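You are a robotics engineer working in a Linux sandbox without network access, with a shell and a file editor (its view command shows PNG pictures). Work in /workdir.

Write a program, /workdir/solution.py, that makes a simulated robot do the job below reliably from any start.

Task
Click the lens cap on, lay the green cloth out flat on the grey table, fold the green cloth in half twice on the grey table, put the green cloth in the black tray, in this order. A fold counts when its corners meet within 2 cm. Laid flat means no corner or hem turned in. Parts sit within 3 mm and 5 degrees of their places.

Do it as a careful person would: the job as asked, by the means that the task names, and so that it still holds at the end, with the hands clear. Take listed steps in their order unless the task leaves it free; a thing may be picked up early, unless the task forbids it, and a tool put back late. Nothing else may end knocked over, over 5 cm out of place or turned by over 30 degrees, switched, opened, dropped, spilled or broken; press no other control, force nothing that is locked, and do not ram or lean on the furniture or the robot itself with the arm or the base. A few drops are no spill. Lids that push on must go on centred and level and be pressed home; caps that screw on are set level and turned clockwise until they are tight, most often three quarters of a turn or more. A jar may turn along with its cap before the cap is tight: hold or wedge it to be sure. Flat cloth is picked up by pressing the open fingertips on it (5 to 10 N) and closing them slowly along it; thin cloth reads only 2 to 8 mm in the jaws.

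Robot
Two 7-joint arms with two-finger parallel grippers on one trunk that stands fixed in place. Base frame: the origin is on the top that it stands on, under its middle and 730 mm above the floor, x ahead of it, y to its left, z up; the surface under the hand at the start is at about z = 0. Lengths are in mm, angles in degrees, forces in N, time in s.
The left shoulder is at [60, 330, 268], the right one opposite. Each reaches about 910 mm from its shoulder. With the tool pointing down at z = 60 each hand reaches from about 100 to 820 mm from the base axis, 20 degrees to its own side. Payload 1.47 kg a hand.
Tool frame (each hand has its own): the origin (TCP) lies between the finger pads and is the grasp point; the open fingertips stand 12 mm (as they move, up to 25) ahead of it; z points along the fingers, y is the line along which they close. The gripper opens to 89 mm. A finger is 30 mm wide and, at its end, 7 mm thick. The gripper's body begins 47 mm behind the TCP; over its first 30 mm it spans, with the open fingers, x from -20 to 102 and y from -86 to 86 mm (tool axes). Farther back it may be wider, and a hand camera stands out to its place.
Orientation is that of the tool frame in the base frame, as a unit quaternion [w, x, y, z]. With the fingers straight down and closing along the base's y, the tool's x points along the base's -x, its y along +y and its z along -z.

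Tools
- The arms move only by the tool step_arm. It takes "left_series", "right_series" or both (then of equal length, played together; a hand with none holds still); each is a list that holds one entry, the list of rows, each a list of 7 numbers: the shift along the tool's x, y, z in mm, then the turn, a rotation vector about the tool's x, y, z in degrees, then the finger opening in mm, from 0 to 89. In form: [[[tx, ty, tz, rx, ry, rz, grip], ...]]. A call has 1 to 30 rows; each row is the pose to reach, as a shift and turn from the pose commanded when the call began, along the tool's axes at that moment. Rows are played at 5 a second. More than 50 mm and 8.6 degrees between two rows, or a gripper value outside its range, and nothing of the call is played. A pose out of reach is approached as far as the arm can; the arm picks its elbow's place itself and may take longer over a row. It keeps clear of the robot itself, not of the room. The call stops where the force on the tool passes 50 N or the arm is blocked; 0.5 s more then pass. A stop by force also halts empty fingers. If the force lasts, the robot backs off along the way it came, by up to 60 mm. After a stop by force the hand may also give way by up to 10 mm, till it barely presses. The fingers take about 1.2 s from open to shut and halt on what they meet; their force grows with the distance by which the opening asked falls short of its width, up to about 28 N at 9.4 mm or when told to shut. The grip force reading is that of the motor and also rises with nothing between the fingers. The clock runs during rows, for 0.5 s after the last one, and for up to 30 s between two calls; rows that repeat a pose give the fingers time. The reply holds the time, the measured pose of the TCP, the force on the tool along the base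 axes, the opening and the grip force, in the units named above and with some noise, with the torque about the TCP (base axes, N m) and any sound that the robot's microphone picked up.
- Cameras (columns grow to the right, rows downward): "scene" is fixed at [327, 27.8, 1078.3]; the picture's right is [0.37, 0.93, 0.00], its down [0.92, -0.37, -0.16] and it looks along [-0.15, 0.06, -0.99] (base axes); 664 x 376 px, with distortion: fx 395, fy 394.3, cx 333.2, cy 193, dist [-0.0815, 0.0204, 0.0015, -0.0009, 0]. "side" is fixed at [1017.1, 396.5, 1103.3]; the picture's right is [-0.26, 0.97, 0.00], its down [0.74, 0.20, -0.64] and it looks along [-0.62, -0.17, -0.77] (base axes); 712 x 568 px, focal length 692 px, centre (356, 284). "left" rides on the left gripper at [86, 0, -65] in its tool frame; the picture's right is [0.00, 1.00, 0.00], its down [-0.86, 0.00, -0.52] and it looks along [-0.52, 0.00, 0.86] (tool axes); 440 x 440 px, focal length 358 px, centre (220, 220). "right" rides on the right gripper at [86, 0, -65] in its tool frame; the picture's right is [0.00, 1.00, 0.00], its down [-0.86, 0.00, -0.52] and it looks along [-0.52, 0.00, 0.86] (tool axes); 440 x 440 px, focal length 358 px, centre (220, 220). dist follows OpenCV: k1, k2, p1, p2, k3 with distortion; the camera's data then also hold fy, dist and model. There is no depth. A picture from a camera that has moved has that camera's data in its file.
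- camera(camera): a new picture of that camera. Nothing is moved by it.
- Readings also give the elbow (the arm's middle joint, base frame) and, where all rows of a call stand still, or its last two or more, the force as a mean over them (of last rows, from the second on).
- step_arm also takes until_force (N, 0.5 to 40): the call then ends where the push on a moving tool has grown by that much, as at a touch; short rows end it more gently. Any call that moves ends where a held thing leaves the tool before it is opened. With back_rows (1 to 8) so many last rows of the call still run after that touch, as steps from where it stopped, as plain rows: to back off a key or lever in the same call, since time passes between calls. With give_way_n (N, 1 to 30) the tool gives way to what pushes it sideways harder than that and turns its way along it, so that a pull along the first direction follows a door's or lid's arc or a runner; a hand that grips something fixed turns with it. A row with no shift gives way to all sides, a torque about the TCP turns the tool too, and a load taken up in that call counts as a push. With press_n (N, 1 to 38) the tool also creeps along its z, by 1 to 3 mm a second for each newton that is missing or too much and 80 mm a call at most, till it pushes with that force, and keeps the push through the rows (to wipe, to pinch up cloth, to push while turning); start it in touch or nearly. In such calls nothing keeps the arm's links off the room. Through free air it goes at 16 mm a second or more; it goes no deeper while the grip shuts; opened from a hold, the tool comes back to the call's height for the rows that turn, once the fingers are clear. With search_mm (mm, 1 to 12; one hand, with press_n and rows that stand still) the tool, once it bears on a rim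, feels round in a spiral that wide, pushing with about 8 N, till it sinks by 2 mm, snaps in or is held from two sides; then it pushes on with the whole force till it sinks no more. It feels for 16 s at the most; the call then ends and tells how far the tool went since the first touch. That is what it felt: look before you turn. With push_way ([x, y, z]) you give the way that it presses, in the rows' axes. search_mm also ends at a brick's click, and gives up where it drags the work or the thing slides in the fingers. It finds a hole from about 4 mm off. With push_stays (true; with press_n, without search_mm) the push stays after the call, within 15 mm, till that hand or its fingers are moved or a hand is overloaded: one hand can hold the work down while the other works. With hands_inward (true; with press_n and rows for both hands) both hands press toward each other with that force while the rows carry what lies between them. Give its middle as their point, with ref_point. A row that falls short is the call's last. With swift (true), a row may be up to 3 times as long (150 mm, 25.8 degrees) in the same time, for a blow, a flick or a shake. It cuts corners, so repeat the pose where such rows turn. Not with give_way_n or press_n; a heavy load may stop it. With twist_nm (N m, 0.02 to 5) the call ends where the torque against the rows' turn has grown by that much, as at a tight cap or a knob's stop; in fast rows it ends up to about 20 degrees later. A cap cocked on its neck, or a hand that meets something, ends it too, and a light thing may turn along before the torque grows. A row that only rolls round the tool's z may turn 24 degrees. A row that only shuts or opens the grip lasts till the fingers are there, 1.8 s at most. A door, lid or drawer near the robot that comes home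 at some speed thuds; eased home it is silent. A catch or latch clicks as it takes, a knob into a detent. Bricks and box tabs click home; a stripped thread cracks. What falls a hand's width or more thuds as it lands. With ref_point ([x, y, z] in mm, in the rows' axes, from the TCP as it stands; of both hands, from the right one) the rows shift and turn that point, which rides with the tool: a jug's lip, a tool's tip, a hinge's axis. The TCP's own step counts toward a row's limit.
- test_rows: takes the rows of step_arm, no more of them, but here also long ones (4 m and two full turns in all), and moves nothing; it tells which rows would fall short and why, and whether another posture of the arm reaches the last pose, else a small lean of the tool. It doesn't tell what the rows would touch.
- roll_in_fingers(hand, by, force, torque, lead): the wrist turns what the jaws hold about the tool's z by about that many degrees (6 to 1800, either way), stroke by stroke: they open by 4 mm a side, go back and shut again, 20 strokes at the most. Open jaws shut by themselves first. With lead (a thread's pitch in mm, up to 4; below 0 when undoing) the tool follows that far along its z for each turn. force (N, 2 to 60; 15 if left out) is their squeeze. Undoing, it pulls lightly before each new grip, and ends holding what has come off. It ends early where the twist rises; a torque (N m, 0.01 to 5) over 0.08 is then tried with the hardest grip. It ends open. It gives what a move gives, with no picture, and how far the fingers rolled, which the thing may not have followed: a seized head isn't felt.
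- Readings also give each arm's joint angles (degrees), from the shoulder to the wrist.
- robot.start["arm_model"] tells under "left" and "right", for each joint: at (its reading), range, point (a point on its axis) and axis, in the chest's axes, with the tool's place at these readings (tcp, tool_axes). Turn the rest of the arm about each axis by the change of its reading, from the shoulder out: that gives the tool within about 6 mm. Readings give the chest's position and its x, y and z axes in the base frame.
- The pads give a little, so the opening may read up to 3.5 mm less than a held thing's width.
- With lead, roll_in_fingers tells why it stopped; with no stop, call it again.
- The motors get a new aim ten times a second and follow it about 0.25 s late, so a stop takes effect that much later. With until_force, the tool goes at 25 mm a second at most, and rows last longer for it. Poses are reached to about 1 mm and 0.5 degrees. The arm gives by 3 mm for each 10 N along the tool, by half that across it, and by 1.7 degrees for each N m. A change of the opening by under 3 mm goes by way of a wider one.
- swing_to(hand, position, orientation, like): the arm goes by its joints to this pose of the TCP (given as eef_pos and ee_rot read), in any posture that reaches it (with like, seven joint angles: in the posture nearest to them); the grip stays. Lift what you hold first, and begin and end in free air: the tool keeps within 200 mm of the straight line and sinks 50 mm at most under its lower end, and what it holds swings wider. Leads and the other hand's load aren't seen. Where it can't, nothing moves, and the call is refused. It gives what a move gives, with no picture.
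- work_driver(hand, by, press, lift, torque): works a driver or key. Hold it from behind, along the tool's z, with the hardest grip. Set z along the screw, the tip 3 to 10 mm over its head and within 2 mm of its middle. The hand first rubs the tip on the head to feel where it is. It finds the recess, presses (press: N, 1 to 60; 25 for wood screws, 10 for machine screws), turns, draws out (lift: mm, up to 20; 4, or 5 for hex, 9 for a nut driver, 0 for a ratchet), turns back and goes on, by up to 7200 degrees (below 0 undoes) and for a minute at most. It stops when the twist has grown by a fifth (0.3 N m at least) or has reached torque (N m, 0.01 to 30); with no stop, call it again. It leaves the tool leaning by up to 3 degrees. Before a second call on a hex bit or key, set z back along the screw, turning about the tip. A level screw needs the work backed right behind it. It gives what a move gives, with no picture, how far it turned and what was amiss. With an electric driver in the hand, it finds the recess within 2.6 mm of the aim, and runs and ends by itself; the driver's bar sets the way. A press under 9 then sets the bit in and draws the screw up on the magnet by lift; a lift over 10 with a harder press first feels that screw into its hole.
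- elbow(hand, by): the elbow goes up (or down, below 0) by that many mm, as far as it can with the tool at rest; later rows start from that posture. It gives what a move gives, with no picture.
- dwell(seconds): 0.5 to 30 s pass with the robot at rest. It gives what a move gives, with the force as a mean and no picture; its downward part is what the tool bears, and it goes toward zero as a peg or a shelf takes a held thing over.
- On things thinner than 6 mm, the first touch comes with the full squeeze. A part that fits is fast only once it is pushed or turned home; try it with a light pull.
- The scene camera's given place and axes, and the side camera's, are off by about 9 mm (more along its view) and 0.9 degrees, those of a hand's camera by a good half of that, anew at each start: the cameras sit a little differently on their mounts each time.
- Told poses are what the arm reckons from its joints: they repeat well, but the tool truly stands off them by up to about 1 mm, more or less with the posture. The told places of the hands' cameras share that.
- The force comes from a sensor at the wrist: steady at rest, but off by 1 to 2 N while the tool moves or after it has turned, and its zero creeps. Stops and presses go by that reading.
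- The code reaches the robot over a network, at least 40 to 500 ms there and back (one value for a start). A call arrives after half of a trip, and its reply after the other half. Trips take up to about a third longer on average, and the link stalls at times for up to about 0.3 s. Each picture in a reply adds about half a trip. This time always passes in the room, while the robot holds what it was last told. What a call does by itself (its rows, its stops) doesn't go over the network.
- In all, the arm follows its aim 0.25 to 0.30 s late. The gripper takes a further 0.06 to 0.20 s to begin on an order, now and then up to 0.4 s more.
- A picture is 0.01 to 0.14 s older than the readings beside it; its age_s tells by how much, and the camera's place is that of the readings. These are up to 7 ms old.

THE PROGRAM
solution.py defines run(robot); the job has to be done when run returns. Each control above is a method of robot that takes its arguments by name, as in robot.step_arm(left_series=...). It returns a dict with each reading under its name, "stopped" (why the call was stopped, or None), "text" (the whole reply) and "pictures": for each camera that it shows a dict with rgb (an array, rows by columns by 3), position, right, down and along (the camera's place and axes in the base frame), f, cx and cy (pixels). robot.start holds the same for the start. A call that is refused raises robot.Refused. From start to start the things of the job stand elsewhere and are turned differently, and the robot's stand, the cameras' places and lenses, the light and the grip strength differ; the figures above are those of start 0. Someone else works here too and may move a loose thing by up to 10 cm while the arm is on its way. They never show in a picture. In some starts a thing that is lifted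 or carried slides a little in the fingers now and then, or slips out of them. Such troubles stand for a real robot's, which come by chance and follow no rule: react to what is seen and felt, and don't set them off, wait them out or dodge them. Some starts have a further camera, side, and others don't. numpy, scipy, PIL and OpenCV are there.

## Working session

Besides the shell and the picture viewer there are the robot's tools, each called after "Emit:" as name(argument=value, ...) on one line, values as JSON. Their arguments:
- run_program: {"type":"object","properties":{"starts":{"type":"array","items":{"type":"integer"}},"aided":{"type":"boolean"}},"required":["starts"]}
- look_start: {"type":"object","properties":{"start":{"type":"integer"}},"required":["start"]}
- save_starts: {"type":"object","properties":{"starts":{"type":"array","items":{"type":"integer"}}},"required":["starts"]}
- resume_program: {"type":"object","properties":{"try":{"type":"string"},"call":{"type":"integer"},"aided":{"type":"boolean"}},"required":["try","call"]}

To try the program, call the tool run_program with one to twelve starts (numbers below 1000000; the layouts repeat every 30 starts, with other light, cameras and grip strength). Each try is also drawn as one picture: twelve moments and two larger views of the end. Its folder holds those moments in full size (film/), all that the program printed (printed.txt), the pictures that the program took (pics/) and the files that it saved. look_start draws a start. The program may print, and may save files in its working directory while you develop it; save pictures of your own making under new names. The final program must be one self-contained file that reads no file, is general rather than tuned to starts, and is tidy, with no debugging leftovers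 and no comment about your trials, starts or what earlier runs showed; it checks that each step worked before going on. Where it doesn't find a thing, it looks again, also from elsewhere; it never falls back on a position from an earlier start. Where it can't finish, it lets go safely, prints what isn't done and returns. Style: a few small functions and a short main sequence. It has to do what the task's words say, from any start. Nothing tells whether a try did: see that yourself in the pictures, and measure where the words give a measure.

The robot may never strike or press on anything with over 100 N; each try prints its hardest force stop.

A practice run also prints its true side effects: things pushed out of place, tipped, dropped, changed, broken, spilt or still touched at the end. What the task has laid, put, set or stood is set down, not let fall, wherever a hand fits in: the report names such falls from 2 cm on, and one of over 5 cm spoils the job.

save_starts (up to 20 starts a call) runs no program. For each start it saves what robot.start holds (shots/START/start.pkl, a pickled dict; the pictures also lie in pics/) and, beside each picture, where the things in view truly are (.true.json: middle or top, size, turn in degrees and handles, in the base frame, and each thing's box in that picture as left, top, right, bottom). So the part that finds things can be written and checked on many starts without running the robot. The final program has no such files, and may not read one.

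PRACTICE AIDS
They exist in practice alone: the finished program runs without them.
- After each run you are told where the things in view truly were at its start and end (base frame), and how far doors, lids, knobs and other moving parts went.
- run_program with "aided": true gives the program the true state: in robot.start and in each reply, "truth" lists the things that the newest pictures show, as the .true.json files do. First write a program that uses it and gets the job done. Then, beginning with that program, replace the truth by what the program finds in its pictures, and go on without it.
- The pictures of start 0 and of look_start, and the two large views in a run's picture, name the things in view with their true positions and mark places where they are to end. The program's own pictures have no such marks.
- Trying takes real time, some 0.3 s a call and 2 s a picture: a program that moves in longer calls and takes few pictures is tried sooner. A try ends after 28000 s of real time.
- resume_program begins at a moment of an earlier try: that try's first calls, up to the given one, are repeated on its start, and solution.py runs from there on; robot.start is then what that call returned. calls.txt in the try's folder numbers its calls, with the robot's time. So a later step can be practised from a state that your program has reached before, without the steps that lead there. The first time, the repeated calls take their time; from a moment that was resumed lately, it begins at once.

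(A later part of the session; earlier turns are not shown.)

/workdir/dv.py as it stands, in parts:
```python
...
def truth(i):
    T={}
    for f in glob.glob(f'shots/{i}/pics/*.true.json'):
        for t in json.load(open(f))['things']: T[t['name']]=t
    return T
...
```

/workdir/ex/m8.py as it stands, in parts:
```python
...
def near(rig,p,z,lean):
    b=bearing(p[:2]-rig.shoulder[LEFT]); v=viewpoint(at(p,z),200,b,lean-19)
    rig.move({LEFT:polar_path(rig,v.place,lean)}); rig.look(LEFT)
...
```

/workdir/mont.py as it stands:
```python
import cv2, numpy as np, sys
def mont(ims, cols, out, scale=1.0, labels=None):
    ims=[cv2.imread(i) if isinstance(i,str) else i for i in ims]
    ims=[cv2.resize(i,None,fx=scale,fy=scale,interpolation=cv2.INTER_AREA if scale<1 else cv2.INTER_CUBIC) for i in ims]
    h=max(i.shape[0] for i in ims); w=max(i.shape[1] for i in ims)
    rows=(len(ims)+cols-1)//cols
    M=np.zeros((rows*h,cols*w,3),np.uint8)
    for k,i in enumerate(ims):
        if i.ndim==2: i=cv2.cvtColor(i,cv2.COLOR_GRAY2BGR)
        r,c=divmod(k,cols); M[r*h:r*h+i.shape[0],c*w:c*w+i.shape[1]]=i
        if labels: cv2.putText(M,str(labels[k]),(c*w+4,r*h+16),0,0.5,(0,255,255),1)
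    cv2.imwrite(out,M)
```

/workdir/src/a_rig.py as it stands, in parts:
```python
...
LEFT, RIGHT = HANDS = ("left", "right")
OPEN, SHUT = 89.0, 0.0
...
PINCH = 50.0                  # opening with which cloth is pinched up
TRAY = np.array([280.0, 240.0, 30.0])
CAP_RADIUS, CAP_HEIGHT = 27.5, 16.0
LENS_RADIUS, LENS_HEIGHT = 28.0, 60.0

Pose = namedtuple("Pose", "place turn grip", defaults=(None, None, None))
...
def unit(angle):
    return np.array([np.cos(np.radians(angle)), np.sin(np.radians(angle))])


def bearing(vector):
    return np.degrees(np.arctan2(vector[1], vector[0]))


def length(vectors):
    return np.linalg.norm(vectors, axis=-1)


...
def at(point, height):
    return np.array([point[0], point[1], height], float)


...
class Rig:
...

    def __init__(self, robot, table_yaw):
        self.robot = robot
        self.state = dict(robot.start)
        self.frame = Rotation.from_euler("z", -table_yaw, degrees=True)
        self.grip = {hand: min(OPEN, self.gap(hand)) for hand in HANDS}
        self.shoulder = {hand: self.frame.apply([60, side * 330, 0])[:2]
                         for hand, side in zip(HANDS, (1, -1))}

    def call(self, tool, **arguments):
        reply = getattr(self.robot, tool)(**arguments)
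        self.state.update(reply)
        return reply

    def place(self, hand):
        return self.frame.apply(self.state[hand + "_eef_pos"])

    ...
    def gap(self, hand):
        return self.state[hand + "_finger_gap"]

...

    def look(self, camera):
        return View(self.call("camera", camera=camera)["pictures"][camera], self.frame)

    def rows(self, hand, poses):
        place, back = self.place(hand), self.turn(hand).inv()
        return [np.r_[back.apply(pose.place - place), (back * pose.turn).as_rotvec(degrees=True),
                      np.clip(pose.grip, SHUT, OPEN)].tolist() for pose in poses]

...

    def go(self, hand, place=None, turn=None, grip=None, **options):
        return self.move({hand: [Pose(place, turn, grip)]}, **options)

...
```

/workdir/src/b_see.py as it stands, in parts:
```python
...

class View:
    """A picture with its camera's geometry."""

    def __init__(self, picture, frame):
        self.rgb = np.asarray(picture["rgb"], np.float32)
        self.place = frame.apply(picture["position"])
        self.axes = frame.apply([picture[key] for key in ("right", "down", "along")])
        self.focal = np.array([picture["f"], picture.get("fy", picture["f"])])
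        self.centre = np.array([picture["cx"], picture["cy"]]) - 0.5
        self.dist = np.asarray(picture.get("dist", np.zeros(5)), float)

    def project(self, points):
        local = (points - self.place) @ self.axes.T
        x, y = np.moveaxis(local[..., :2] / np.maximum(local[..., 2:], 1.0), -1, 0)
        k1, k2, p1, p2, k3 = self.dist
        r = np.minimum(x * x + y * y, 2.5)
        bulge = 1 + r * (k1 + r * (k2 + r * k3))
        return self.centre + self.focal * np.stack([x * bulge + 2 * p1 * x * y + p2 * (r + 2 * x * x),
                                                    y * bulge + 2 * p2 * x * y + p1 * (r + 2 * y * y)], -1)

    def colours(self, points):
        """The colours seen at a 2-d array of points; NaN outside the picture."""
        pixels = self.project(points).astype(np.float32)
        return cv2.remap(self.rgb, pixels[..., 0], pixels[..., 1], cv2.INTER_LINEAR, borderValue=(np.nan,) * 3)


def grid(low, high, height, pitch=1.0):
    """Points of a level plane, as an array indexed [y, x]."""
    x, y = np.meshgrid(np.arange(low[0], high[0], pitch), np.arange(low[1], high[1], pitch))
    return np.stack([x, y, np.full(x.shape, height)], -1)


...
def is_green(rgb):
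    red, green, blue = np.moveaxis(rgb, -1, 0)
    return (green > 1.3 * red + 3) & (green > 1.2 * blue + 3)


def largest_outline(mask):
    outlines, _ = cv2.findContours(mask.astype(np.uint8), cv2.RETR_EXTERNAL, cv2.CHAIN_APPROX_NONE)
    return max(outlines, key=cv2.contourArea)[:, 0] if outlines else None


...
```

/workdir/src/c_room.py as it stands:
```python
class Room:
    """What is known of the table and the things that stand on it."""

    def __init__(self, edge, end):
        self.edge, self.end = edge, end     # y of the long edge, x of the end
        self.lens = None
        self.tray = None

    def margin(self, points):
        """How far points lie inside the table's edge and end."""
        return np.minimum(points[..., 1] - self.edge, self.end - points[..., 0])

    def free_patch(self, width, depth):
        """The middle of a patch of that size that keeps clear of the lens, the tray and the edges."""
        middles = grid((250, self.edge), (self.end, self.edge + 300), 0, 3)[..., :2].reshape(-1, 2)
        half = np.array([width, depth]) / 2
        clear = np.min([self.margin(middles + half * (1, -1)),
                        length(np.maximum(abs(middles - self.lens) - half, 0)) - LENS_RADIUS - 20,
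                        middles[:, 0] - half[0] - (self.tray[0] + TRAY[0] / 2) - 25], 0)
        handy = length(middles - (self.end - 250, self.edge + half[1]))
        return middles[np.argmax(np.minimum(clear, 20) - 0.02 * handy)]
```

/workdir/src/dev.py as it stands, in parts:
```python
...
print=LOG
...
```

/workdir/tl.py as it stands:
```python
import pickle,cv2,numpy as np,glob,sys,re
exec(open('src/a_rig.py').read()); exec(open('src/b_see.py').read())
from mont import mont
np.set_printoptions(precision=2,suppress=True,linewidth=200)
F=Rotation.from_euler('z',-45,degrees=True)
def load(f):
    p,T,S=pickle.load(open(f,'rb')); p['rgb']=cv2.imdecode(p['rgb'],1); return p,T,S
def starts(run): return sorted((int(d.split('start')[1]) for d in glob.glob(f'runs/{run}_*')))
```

View /workdir/v/a.png

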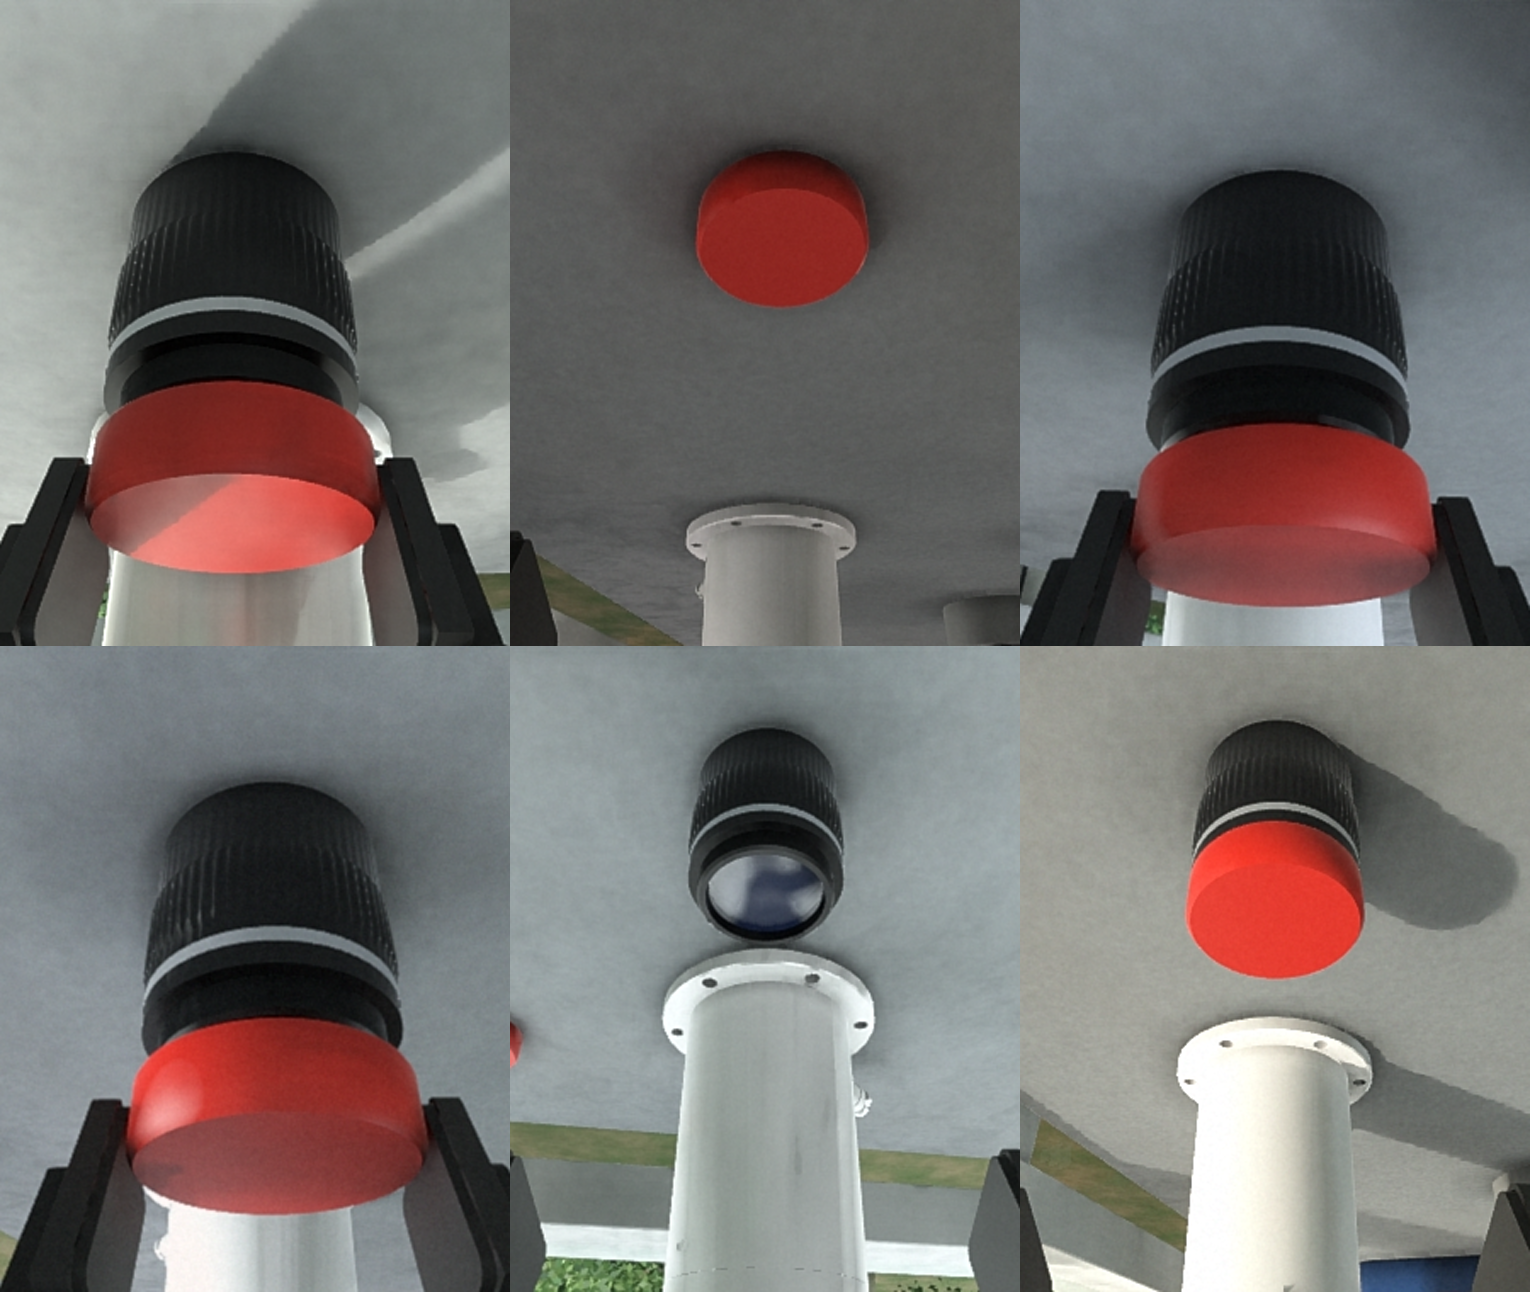

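```bash
cd /workdir && cat > src/b_things.py <<'E'
def circle(radius, angles):
    return np.c_[radius * unit(angles).T, np.zeros(len(angles))]


def find_cap(view, near, within, free_height=False):
    """The middle of the red cap's lower rim, from its silhouette; None if it is not that near."""
    red, green, blue = np.moveaxis(cv2.GaussianBlur(view.rgb, (0, 0), 0.7), -1, 0)
    excess = red - np.maximum(green, blue)
    labels, _ = ndimage.label((excess > 0.42 * red + 5) & (green < 1.3 * blue + 12))
    around = np.arange(0, 360, 4)
    shell = np.concatenate([circle(radius, around) + (0, 0, z) for radius, z in CAP_PROFILE])
    ways = unit(np.arange(-200, 21, 10) if free_height else np.arange(0, 360, 15))
    expected = cv2.contourArea(cv2.convexHull(view.project(near + shell).astype(np.float32)))
    free = 3 if free_height else 2
    sizes = np.bincount(labels.ravel())
    for label in 1 + np.flatnonzero(sizes[1:] > 0.3 * expected):
        blob = labels == label
        mask = ndimage.binary_dilation(blob, iterations=3) & (excess > 0.35 * np.median(excess[blob]))
        extent = (largest_outline(mask) @ ways).max(0) + 0.3
        fit = optimize.least_squares(lambda p: (view.project(np.r_[p, near[free:]] + shell) @ ways).max(0) - extent,
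                                     near[:free], loss="soft_l1", f_scale=0.7)
        if np.median(abs(fit.fun)) < 0.6 + 0.02 * expected ** 0.5 and length(fit.x - near[:free]) < within:
            return np.r_[fit.x, near[free:]]
    return None


def find_ring(view, near, within):
    """The middle of the bright ring round the lens, from close by; None if it is not that near."""
    arc = circle(RING_RADIUS, bearing(view.place[:2] - near[:2]) + np.linspace(-72, 72, 49))

    def contrast(middles, gap):
        points = np.reshape(middles, (-1, 1, 3)) + arc
        shade = [np.log(view.colours(points + (0, 0, z)).mean(-1) + 15) for z in (-gap, -1, 1, gap)]
        return np.nan_to_num(np.minimum(shade[1] - shade[0], shade[2] - shade[3])).mean(1)

    middles = grid(near[:2] - within, near[:2] + within, RING_HEIGHT).reshape(-1, 3)
    middle = middles[np.argmax(contrast(middles, 3.5))]
    for size in (3.0, 1.0):
        middle = optimize.minimize(lambda p: -contrast(p, 2.0)[0], middle, method="Nelder-Mead",
                                   options={"initial_simplex": middle + size * np.eye(4, 3), "xatol": 0.02}).x
    return middle if contrast(middle, 3.0)[0] > 0.4 and abs(middle[2] - RING_HEIGHT) < 14 else None


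E
python3 - <<'E'
from tl import *
CAP_PROFILE=((26.5,0),(27.5,2),(27.5,14),(26.5,16)); RING_RADIUS=27.2; RING_HEIGHT=43
exec(open('src/b_things.py').read())
import time
for s in starts('013'):
    o=''
    for n in (11,13,18,20,22,36):
        p,T,S=load(f'runs/013_start{s}/p{n:03d}_left.pkl'); v=View(p,F)
        R=F*Rotation.from_quat(np.roll(S['left_ee_rot'],-1)); H=Rotation.from_euler('z',-bearing(R.apply([1,0,0])),degrees=True)
        c=F.apply(T['lens cap']['centre'])-(0,0,8); l=at(F.apply(T['camera lens']['centre']),RING_HEIGHT)
        f=lambda x,y: 'None' if x is None else '%4.1f %4.1f %4.1f'%tuple(H.apply(x-y))
        t=time.time()
        if n in(11,22): o+=f' R{n} '+f(find_ring(v,l,15),l)
        if n in(13,22,36): o+=f' C{n} '+f(find_cap(v,c,20,True),c)
    print('%2d'%s,o)
E
```

```text
 0  R11  0.1  1.4 -1.5 C13 -1.0  1.0 -3.0 R22 -0.3  0.7 -1.4 C22 -1.2  0.1 -5.6 C36  0.5  1.0 -4.2
 2  R11 -2.3  3.5 -0.2 C13 -7.1  5.0 -7.0 R22 -4.2  3.3 -2.4 C22 -4.5  3.5 -6.3 C36 -4.2  3.8 -4.7
 3  R11 -3.4 -4.7  3.9 C13 -2.3 -4.6  3.6 R22 -3.1 -4.5  4.4 C22 -3.9 -4.3  1.7 C36 None
 4  R11 -1.0  0.9  9.0 C13 -1.3  2.0  8.4 R22 -1.2  1.4  9.0 C22 -1.7  1.6  5.5 C36 -1.4  1.3  5.8
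 6  R11  1.7  5.6  4.7 C13  2.2  4.0  2.9 R22  0.7  5.2  4.0 C22  0.5  4.6  1.0 C36  2.8  5.4  1.5
11  R11  0.3  4.0 -0.0 C13 -1.5  4.6 -3.3 R22 -0.7  4.4 -1.9 C22 -0.1  5.0 -4.7 C36 -0.1  4.3 -3.2
13  R11 -10.5  1.0 -0.1 C13 -14.9  2.4 -9.2 R22 -15.4  1.3 -5.7 C22 -15.4  1.4 -9.8 C36 -13.1  0.8 -7.7
14  R11 -3.4  1.3  0.3 C13 -5.2  0.6 -2.8 R22 -5.0  1.8 -2.2 C22 -4.5  1.9 -5.4 C36 -3.1  1.4 -4.6
15  R11 -2.9 -1.1  2.7 C13 -3.3  0.5 -1.0 R22 -3.3 -1.5  2.1 C22 -3.1 -1.5 -0.4 C36 -3.6 -0.9 -0.9
18  R11 -2.2 -2.7  6.2 C13 -4.4 -3.0  1.1 R22 -3.0 -1.7  5.3 C22 -4.7 -1.7  1.6 C36 -3.2 -3.7  2.1
25  R11 -8.9 -1.3 -0.6 C13 -14.8 -0.6 -7.9 R22 -13.3 -1.1 -5.5 C22 None C36 None
28  R11 -2.2 -3.2 -2.4 C13 -2.6 -4.6 -4.8 R22 -2.2 -3.7 -2.5 C22 -2.0 -3.2 -5.6 C36 -0.4 -2.6 -3.5
```

```bash
cd /workdir && python3 - <<'E'
from tl import *
ims=[]
for f in sorted(glob.glob('runs/013_start*/p008_left.pkl'))+[f'runs/012_start{s}/p004_left.pkl' for s in (1,5,9,12,17,22)]:
    p,T,S=load(f); v=View(p,F); im=v.colours(grid((50,-450),(850,450),0,3)); l=np.log(cv2.GaussianBlur(im,(0,0),1)+5)
    G=l[...,1]-(l[...,0]+l[...,2])/2; G-=np.nanmedian(G)
    ims.append(np.nan_to_num(np.clip(128+G*1200,0,255)).astype(np.uint8)[::-1].copy())
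mont(ims,6,'v/a.png',1)
E
```

```text
(no output)
```

View /workdir/v/a.png

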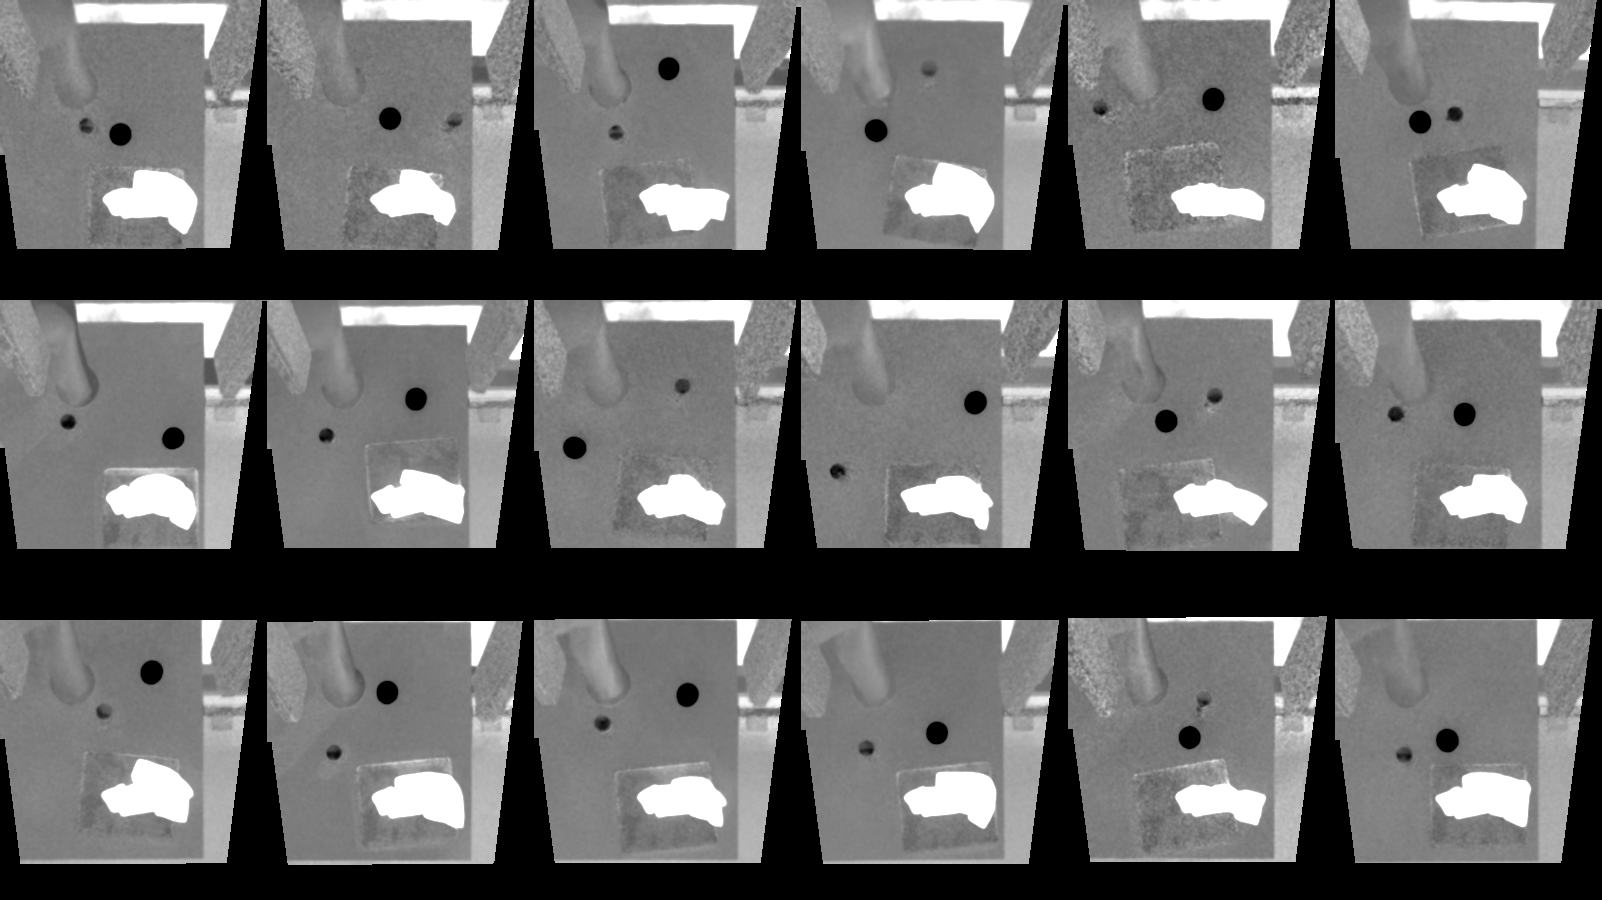

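```bash
cd /workdir && python3 - <<'E'
s=open('src/a_rig.py').read()
s=s.replace('''CAP_RADIUS, CAP_HEIGHT = 27.5, 16.0
LENS_RADIUS, LENS_HEIGHT = 28.0, 60.0
''','''CAP_PROFILE = ((26.5, 0), (27.5, 2), (27.5, 14), (26.5, 16))      # (radius, height)
LENS_RADIUS, LENS_HEIGHT = 28.0, 60.0
RING_RADIUS, RING_HEIGHT = 27.2, 46.0                           # the bright ring round the lens
SEAT = 52.0                   # height of the cap's rim when it is home
''')
s=s.replace('''    def __init__(self, robot, table_yaw):
        self.robot = robot
        self.state = dict(robot.start)
        self.frame = Rotation.from_euler("z", -table_yaw, degrees=True)
        self.grip = {hand: min(OPEN, self.gap(hand)) for hand in HANDS}
        self.shoulder = {hand: self.frame.apply([60, side * 330, 0])[:2]
                         for hand, side in zip(HANDS, (1, -1))}
''','''    def __init__(self, robot):
        self.robot = robot
        self.state = dict(robot.start)
        self.grip = {hand: min(OPEN, self.gap(hand)) for hand in HANDS}
        self.camera_error = np.zeros(6)       # shift and turn of the left hand's camera on its mount
        self.use_frame(0.0)

    def use_frame(self, yaw):
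        self.frame = Rotation.from_euler("z", -yaw, degrees=True)
        self.shoulder = {hand: self.frame.apply([60, side * 330, 0])[:2] for hand, side in zip(HANDS, (1, -1))}
''')
s=s.replace('''    def look(self, camera):
        return View(self.call("camera", camera=camera)["pictures"][camera], self.frame)
''','''    def facing(self, hand, point):
        return bearing(point[:2] - self.shoulder[hand])

    def look(self):
        picture = self.call("camera", camera=LEFT)["pictures"][LEFT]
        return View(picture, self.frame, self.camera_error)
''')
s=s.replace('''    def go(self, hand, place=None''','''    def can_follow(self, hand, poses):
        return "fall short" not in self.robot.test_rows(**{hand + "_series": [self.rows(hand, poses)]})["text"]

    def go(self, hand, place=None''')
open('src/a_rig.py','w').write(s)
s=open('src/b_see.py').read()
a=s.index('class View'); b=s.index('    def colours')
s=s[:a]+'''class View:
    """A hand camera's picture with its geometry, put right by the error of the camera's mount."""

    def __init__(self, picture, frame, error):
        self.picture = picture
        self.rgb = np.asarray(picture["rgb"], np.float32)
        axes = frame.apply([picture[key] for key in ("right", "down", "along")])
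        self.place = frame.apply(picture["position"]) + error[:3] @ axes
        self.axes = Rotation.from_rotvec(error[3:], degrees=True).as_matrix() @ axes

    def project(self, points):
        local = (points - self.place) @ self.axes.T
        centre = np.array([self.picture["cx"], self.picture["cy"]]) - 0.5
        return centre + self.picture["f"] * local[..., :2] / np.maximum(local[..., 2:], 1.0)

'''+s[b:]
open('src/b_see.py','w').write(s)
E
cat >> src/b_things.py <<'E'
def brightness(view, points):
    return np.log(view.colours(points).mean(-1) + 10)


def lens_candidates(view, middle):
    """Places of round dark things of the lens's size, the likeliest first."""
    points = grid(middle - 420, middle + 420, 0.6 * LENS_HEIGHT, 3)
    shade = cv2.GaussianBlur(brightness(view, points), (0, 0), 1)

    def around(radius):
        steps = np.round(circle(radius / 3, np.arange(0, 360, 22.5))).astype(int)
        return np.sort([np.roll(shade, (y, x), (0, 1)) for x, y, _ in steps], 0)

    score = np.nan_to_num(around(52)[2:9].mean(0) - around(22)[:13].mean(0))
    peaks = (score == ndimage.maximum_filter(score, 15)) & (score > 0.3)
    return points[peaks][np.argsort(-score[peaks]), :2]


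def find_tray(view, near):
    """(x, y, yaw) of the dark rectangle of the tray's rim; None if there is none."""
    ends = np.array([(1, 1), (-1, 1), (-1, -1), (1, -1)])
    rim = np.concatenate([np.linspace(a, b, 14)[1:-1] for a, b in zip(ends, np.roll(ends, -1, 0))])
    outward = np.trunc(rim)

    def contrast(middles, yaw, band):
        axes = np.array([at(unit(yaw), 0), at(unit(yaw + 90), 0)])
        out, within = (brightness(view, middles[:, None] + (rim * TRAY[:2] / 2 + step * outward) @ axes)
                       for step in (band, -band))
        return np.clip(np.nan_to_num(out - within), -0.3, 1.2).mean(1)

    middles = grid(near - 200, near + 200, TRAY[2], 10).reshape(-1, 3)
    yaws = np.arange(-90, 90, 6)
    scores = np.array([contrast(middles, yaw, 12) for yaw in yaws])
    row, column = np.unravel_index(scores.argmax(), scores.shape)
    pose = at(middles[column], yaws[row])
    for band in (7, 3):
        fit = optimize.minimize(lambda p: -contrast(at(p, TRAY[2])[None], p[2], band)[0], pose, method="Nelder-Mead",
                                options={"initial_simplex": pose + band / 2 * np.eye(4, 3), "xatol": 0.1})
        pose = fit.x
    return pose if fit.fun < -0.22 else None


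def find_table(views, middle):
    """(yaw, y of the edge, x of the end) of the table's corner, which is greyer than the floor."""
    points = grid(middle - 340, middle + 340, 0, 4)
    rgb = np.array([view.colours(points) for view in views])
    tint = np.log(rgb + 5) @ (-0.5, 1, -0.5)
    usable = (rgb.mean(-1) > 0.45 * np.nanmedian(rgb)) & (abs(tint) < 0.2) & (length(points[..., :2] - middle) < 340)
    places = np.broadcast_to(points[..., :2], usable.shape + (2,))[usable] - middle
    tint = np.clip(tint[usable] - np.percentile(tint[usable], 30), 0, 0.06)
    angles, steps = np.arange(0, 360, 0.5), []
    for angle in angles:
        bins = ((places @ unit(angle) + 340) / 2).astype(int)
        profile = np.bincount(bins, tint, 340) / (np.bincount(bins, None, 340) + 20)
        steps.append(ndimage.gaussian_filter1d(profile, 2, order=1))
    best, offsets = np.max(steps, 1), 2 * np.argmax(steps, 1) - 339 + middle @ unit(angles)
    end = np.argmax(np.minimum(best, np.roll(best, 180)) + 0.5 * (best + np.roll(best, 180)))
    return angles[end], -offsets[end - 180], offsets[end]


E
cat > t2.py <<'E'
from tl import *
exec(open('src/b_things.py').read())
import time
for s in starts('013'):
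    L=[load(f'runs/013_start{s}/p{n:03d}_left.pkl') for n in (4,6,8)]; V=[View(p,F,np.zeros(6)) for p,_,_ in L]; T=L[-1][1]
    t=time.time(); mid=np.array([483.,-150]); tb=find_table(V,mid)
    tr=T.get('black tray'); tt=at(F.apply(tr['centre']),tr['yaw']-45)
    lens=F.apply(T['camera lens']['centre'])[:2]; cap=F.apply(T['lens cap']['centre'])[:2]
    f=lambda x,y: None if x is None else (x[:len(y)]-y).round().astype(int).tolist()
    print(s,np.round(tb,1),'tray',*[f(find_tray(v,mid),tt) for v in V],'lens',*[(len(c),f(c[0],lens) if len(c) else None) for c in [lens_candidates(v,np.array([400,0.])) for v in V]],'cap',*[f(find_cap(v,np.array([400,0,0.]),400),cap) for v in V],'%.1f'%(time.time()-t))
E
python3 t2.py | sed 's/, /,/g'
```

```text
0 [ 359.5 -320.8  659.3] tray [-1,-8,-1] [8,1,-1] [4,-8,-1] lens (14,[481,-204]) (11,[4,6]) (11,[1,-3]) cap [-2,-5] [6,5] [3,-5] 1.5
2 [ 359.5 -320.8  661.3] tray [-2,-7,0] [7,2,0] [0,-3,0] lens (16,[336,-147]) (12,[327,-141]) (14,[342,-153]) cap [1,-5] [1,4] [4,-2] 1.2
3 [   0.5 -339.2  652.7] tray [0,11,0] [-2,-3,0] [-5,7,0] lens (12,[-6,7]) (11,[-192,61]) (11,[-12,4]) cap [-3,8] [-4,-6] [-8,4] 1.3
4 [ 359.5 -326.8  665.3] tray [2,0,-1] [-5,0,-1] [0,3,-1] lens (17,[7,6]) (12,[-2,6]) (16,[262,102]) cap [4,3] [-4,4] [2,6] 1.3
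6 [ 359.5 -320.8  669.3] tray [7,-2,-1] [1,4,0] [8,3,0] lens (10,[3,-2]) (11,[0,10]) (12,[6,4]) cap [7,-5] [2,6] [8,0] 1.3
11 [ 359.5 -320.8  665.3] tray [8,-4,2] [1,1,0] [7,2,3] lens (13,[-50,-170]) (13,[-56,-161]) (12,[-47,-167]) cap [5,-6] [-2,5] [6,0] 1.3
13 [   0.5 -327.2  652.7] tray [0,3,4] [0,0,3] [0,3,4] lens (13,[3,-1]) (12,[-3,-4]) (12,[0,2]) cap [-1,-7] [-5,-11] [-3,-7] 1.3
14 [ 359.5 -322.8  657.3] tray [3,-3,0] [0,-5,0] [1,-3,0] lens (13,[2,-16]) (11,[-1,-22]) (8,[-1,-16]) cap [3,2] [0,0] [1,3] 1.4
15 [   0.5 -331.2  658.7] tray [5,-1,1] [3,-5,1] [3,-2,1] lens (16,[18,-10]) (14,[9,-10]) (13,[9,-7]) cap [2,3] [0,0] [0,3] 1.4
18 [ 359.  -326.5  656.5] tray [1,10,-1] [-2,-1,-1] [-4,7,-1] lens (17,[5,10]) (11,[-310,-485]) (15,[-1,7]) cap [3,7] [0,-4] [-1,5] 1.4
25 [   0.5 -327.2  652.7] tray [7,6,1] [0,5,0] [6,-5,1] lens (20,[4,-2]) (17,[-2,-2]) (17,[4,-2]) cap [-2,-8] [-5,-6] [-3,-6] 1.4
28 [   0.5 -331.2  654.7] tray [-3,2,3] [3,-6,0] [-1,-4,0] lens (14,[-6,5]) (10,[-495,-169]) (9,[-9,-16]) cap [-2,0] [1,-4] [-3,-2] 1.3
```

```bash
cd /workdir && python3 - <<'E'
s=open('src/b_things.py').read()
a=s.index('def lens_candidates'); b=s.index('def find_tray')
s=s[:a]+'''def find_lens(view, room):
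    """Where the dark silhouette of the lens stands on the table; None if nowhere."""
    points = grid((0, room.edge), (room.end + 40, room.edge + 720), 0, 3)
    ways = circle(1 / 3, np.arange(0, 360, 18))

    def around(radius, heights):
        shade = np.fmax(*(cv2.GaussianBlur(brightness(view, points + (0, 0, z)), (0, 0), 0.7) for z in heights))
        return np.array([np.roll(shade, (y, x), (0, 1)) for x, y, _ in np.round(radius * ways).astype(int)])

    contrast = around(LENS_RADIUS + 10, (0, SEAT)) - around(LENS_RADIUS - 5, (4, SEAT))
    score = np.sort(np.nan_to_num(contrast), 0)[2:14].mean(0)
    score[(room.margin(points) < 0) | (tray_distance(room.tray, points) < 15) | (length(points) < 110)] = 0
    LOG('lens score', score.max().round(2), score[length(points - points.reshape(-1, 3)[score.argmax()]) > 50].max().round(2))
    return points.reshape(-1, 3)[score.argmax(), :2] if score.max() > 0.3 else None


def tray_distance(tray, points):
    """How far points lie outside the tray; below zero within it."""
    local = abs((points[..., :2] - tray[:2]) @ np.array([unit(tray[2]), unit(tray[2] + 90)]).T)
    return (local - TRAY[:2] / 2).max(-1)


'''+s[b:]
s=s.replace('''    return np.log(view.colours(points).mean(-1) + 10)''','''    """Log brightness at a 2-d array of points; NaN where the cloth hides them."""
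    rgb = view.colours(points)
    return np.where(is_green(rgb), np.nan, np.log(rgb.mean(-1) + 10))''')
open('src/b_things.py','w').write(s)
E
cat > t2.py <<'E'
from tl import *
exec(open('src/b_things.py').read()); exec(open('src/c_room.py').read())
import time
sc=[]
def LOG(*a): sc.append('%.2f/%.2f'%a[1:])
ims=[]
for s in starts('013'):
    L=[load(f'runs/013_start{s}/p{n:03d}_left.pkl') for n in (4,6,8)]; V=[View(p,F,np.zeros(6)) for p,_,_ in L]; T=L[-1][1]
    mid=np.array([483.,-150]); room=Room(-325,655); sc.clear()
    tr=T.get('black tray'); tt=at(F.apply(tr['centre']),tr['yaw']-45); room.tray=tt
    lens=F.apply(T['camera lens']['centre'])[:2]
    f=lambda x,y: None if x is None else (x[:len(y)]-y).round().astype(int).tolist()
    print(s,'tray',*[f(find_tray(v,mid),tt) for v in V],'lens',*[f(find_lens(v,room),lens) for v in V],*sc)
    if s in(11,13,28):
        v=V[1]; t=find_tray(v,mid); im=np.nan_to_num(v.colours(grid(t[:2]-190,t[:2]+190,30,0.8)))[...,::-1].astype(np.uint8).copy()
        for tp,col in((t,(0,0,255)),(tt,(0,255,255))): cv2.polylines(im,[cv2.boxPoints((tuple((tp[:2]-t[:2]+190)/.8),(350,300),tp[2])).round().astype(int)],True,col,1)
        ims.append(im)
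mont(ims,3,'v/a.png')
E
python3 t2.py | sed 's/, /,/g'
```

```text
0 tray [-1,-8,-1] [8,1,0] [5,-8,-1] lens [129,242] [-174,137] [-189,119] 0.55/0.47 0.55/0.49 0.51/0.48
2 tray [-2,-7,0] [7,2,0] [0,-3,0] lens [206,212] [-130,143] [-106,119] 0.70/0.55 0.64/0.56 0.54/0.53
3 tray [-1,11,0] [-2,-3,0] [-5,2,0] lens [263,438] [-4,-6] [-10,3] 0.60/0.55 0.64/0.55 0.62/0.28
4 tray [2,0,-1] [-5,0,-1] [0,3,0] lens [12,233] [-3,2] [3,5] 0.85/0.68 0.61/0.41 0.66/0.61
6 tray [7,-3,-1] [2,7,0] [8,3,0] lens [8,-3] [2,6] [8,0] 0.71/0.40 0.68/0.46 0.70/0.40
11 tray [7,-8,0] [1,9,0] [8,-2,0] lens [-123,213] [-6,0] [-429,105] 0.58/0.46 0.37/0.36 0.51/0.45
13 tray [1,2,4] [-1,0,4] [6,6,0] lens [173,247] [-184,142] [-139,157] 0.57/0.52 0.54/0.51 0.49/0.49
14 tray [3,-3,0] [0,-5,0] [1,-3,0] lens [31,91] [-302,-17] [-293,-17] 0.59/0.44 0.56/0.50 0.56/0.40
15 tray [3,0,0] [2,-4,1] [3,-1,1] lens [284,226] [2,-2] [2,1] 0.55/0.52 0.61/0.56 0.59/0.52
18 tray [1,10,-1] [-2,-1,-1] [-4,7,-1] lens [4,6] [-314,108] [1,6] 0.56/0.38 0.54/0.51 0.54/0.39
25 tray [2,0,-4] [1,6,0] [6,-5,1] lens [6,-6] [3,-6] [6,-6] 0.63/0.53 0.65/0.58 0.67/0.51
28 tray [-3,3,3] [3,-6,0] [-1,-4,0] lens [-7,-2] [-355,4] [-7,-2] 0.52/0.51 0.50/0.47 0.51/0.48
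```

View /workdir/v/a.png

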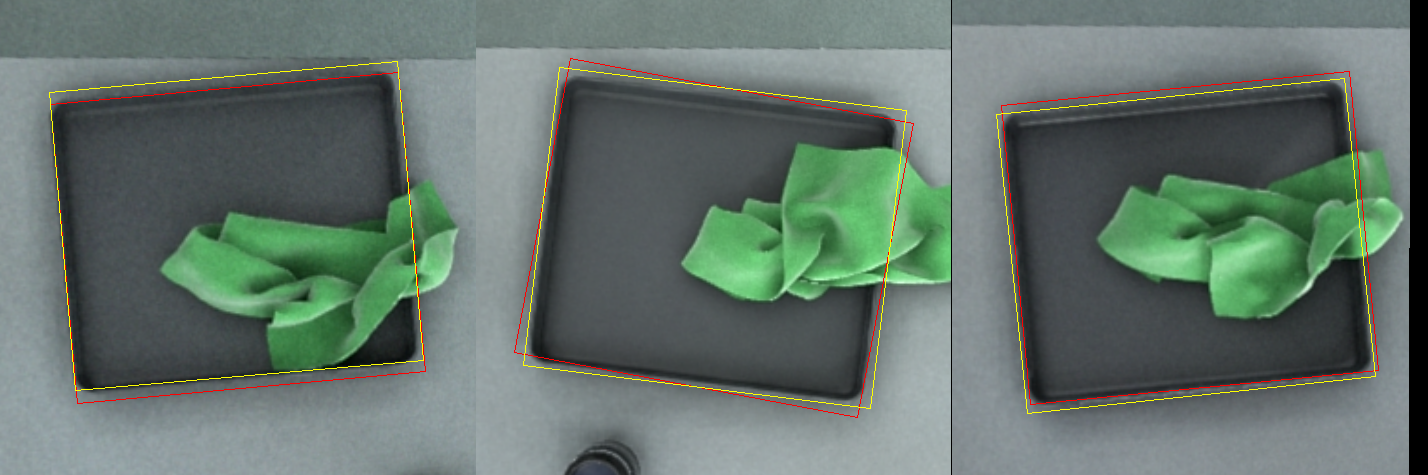

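```bash
cd /workdir && python3 - <<'E'
s=open('src/b_things.py').read()
s=s.replace('''        return np.array([np.roll(shade, (y, x), (0, 1)) for x, y, _ in np.round(radius * ways).astype(int)])

    contrast = around(LENS_RADIUS + 10, (0, SEAT)) - around(LENS_RADIUS - 5, (4, SEAT))
    score = np.sort(np.nan_to_num(contrast), 0)[2:14].mean(0)
''','''        return np.sort([np.roll(shade, (y, x), (0, 1)) for x, y, _ in np.round(radius * ways).astype(int)], 0)

    score = np.nan_to_num(around(LENS_RADIUS + 10, (0, SEAT))[2:10].mean(0)
                          - around(LENS_RADIUS - 5, (4, SEAT))[10:19].mean(0))
''')
a=s.index('    def contrast(middles, yaw, band)'); b=s.index('def find_table')
s=s[:a]+'''    def contrast(middles, yaw, size, band):
        axes = np.array([at(unit(yaw), 0), at(unit(yaw + 90), 0)])
        out, within = (brightness(view, middles[:, None] + (rim * size / 2 + step * outward) @ axes)
                       for step in (band, -band))
        return np.clip(np.nan_to_num(out - within), -0.3, 1.2).mean(1)

    middles = grid(near - 200, near + 200, TRAY[2], 10).reshape(-1, 3)
    yaws = np.arange(-90, 90, 6)
    scores = np.array([contrast(middles, yaw, TRAY[:2], 12) for yaw in yaws])
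    row, column = np.unravel_index(scores.argmax(), scores.shape)
    shape = np.r_[middles[column, :2], yaws[row], TRAY[:2]]
    for band in (7, 3):
        fit = optimize.minimize(lambda p: -contrast(at(p, TRAY[2])[None], p[2], p[3:], band)[0], shape,
                                method="Nelder-Mead", options={"initial_simplex": shape + band / 2 * np.eye(6, 5)})
        shape = fit.x
    LOG('tray', -fit.fun, *shape[3:])
    return shape[:3] if fit.fun < -0.2 and abs(shape[3:] - TRAY[:2]).max() < 18 else None


'''+s[b:]
open('src/b_things.py','w').write(s)
s=open('src/a_rig.py').read().replace("[280.0, 240.0, 30.0]","[274.0, 234.0, 30.0]"); open('src/a_rig.py','w').write(s)
s=open('t2.py').read().replace("'%.2f/%.2f'%a[1:]","'/'.join('%.3g'%x for x in a[1:])"); open('t2.py','w').write(s)
E
python3 t2.py | sed 's/, /,/g'; python3 -c "
from dv import *
print({tuple(t['size']) for i in range(30) for n,t in truth(i).items() if 'tray' in n and 'size' in t})"
```

```text
0 tray [-3,-5,0] [5,1,0] [2,-5,-1] lens [0,-7] [6,2] [6,-7] 0.566/275/234 0.515/274/240 0.574/275/234 0.37/0.3 0.34/0.18 0.33/0.28
2 tray [3,4,0] [6,8,0] [6,-2,1] lens [2,-7] [2,2] [5,-4] 0.758/270/219 0.466/286/230 0.687/271/237 0.42/0.42 0.42/0.22 0.41/0.29
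3 tray [-2,11,0] [-3,-7,0] [-7,8,0] lens [260,438] [-4,-9] [-7,3] 0.585/275/242 0.716/277/235 0.614/276/245 0.45/0.4 0.55/0.3 0.51/0.12
4 tray [2,-6,-1] None [0,5,-1] lens [12,233] [-3,2] [3,5] 0.529/277/249 0.527/277/268 0.6/277/234 0.65/0.49 0.43/0.22 0.48/0.3
6 tray [7,-7,0] [1,8,0] [8,-1,0] lens [8,-3] [2,6] [11,0] 0.642/278/236 0.645/277/244 0.744/278/236 0.61/0.18 0.59/0.13 0.6/0.17
11 tray [5,-4,0] [-2,10,0] [6,-1,0] lens [-123,213] None None 0.525/274/235 0.471/274/242 0.555/274/238 0.34/0.19 0.12/0.09 0.29/0.17
13 tray [3,1,0] [1,1,0] [1,2,0] lens [5,-2] [-1,-5] [2,1] 0.519/269/233 0.571/274/229 0.594/269/233 0.4/0.32 0.38/0.2 0.33/0.28
14 tray [-1,-3,0] [-4,-5,0] [-3,-2,0] lens [31,91] None None 0.547/273/240 0.547/272/242 0.56/272/241 0.32/0.14 0.28/0.2 0.29/0.09
15 tray [3,3,1] [1,-2,0] [1,2,1] lens [5,-2] [2,-2] [2,1] 0.596/275/234 0.667/275/233 0.658/274/234 0.52/0.24 0.32/0.22 0.31/0.29
18 tray [-1,5,-1] [-4,-5,-1] [-5,2,-1] lens [4,6] [1,-3] [1,6] 0.692/276/233 0.705/276/234 0.707/276/233 0.5/0.14 0.41/0.28 0.45/0.16
25 tray [0,2,3] [-2,-1,1] [-2,8,2] lens [6,-6] [3,-6] [6,-6] 0.468/271/231 0.477/276/235 0.543/269/239 0.54/0.3 0.57/0.35 0.59/0.32
28 tray [-3,3,0] [0,-2,1] [-3,0,1] lens [-7,-2] None [-7,-5] 0.595/274/232 0.605/273/232 0.582/274/232 0.34/0.26 0.29/0.28 0.35/0.26
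{(274.0, 234.0), (280.0, 240.0, 30.0)}
```

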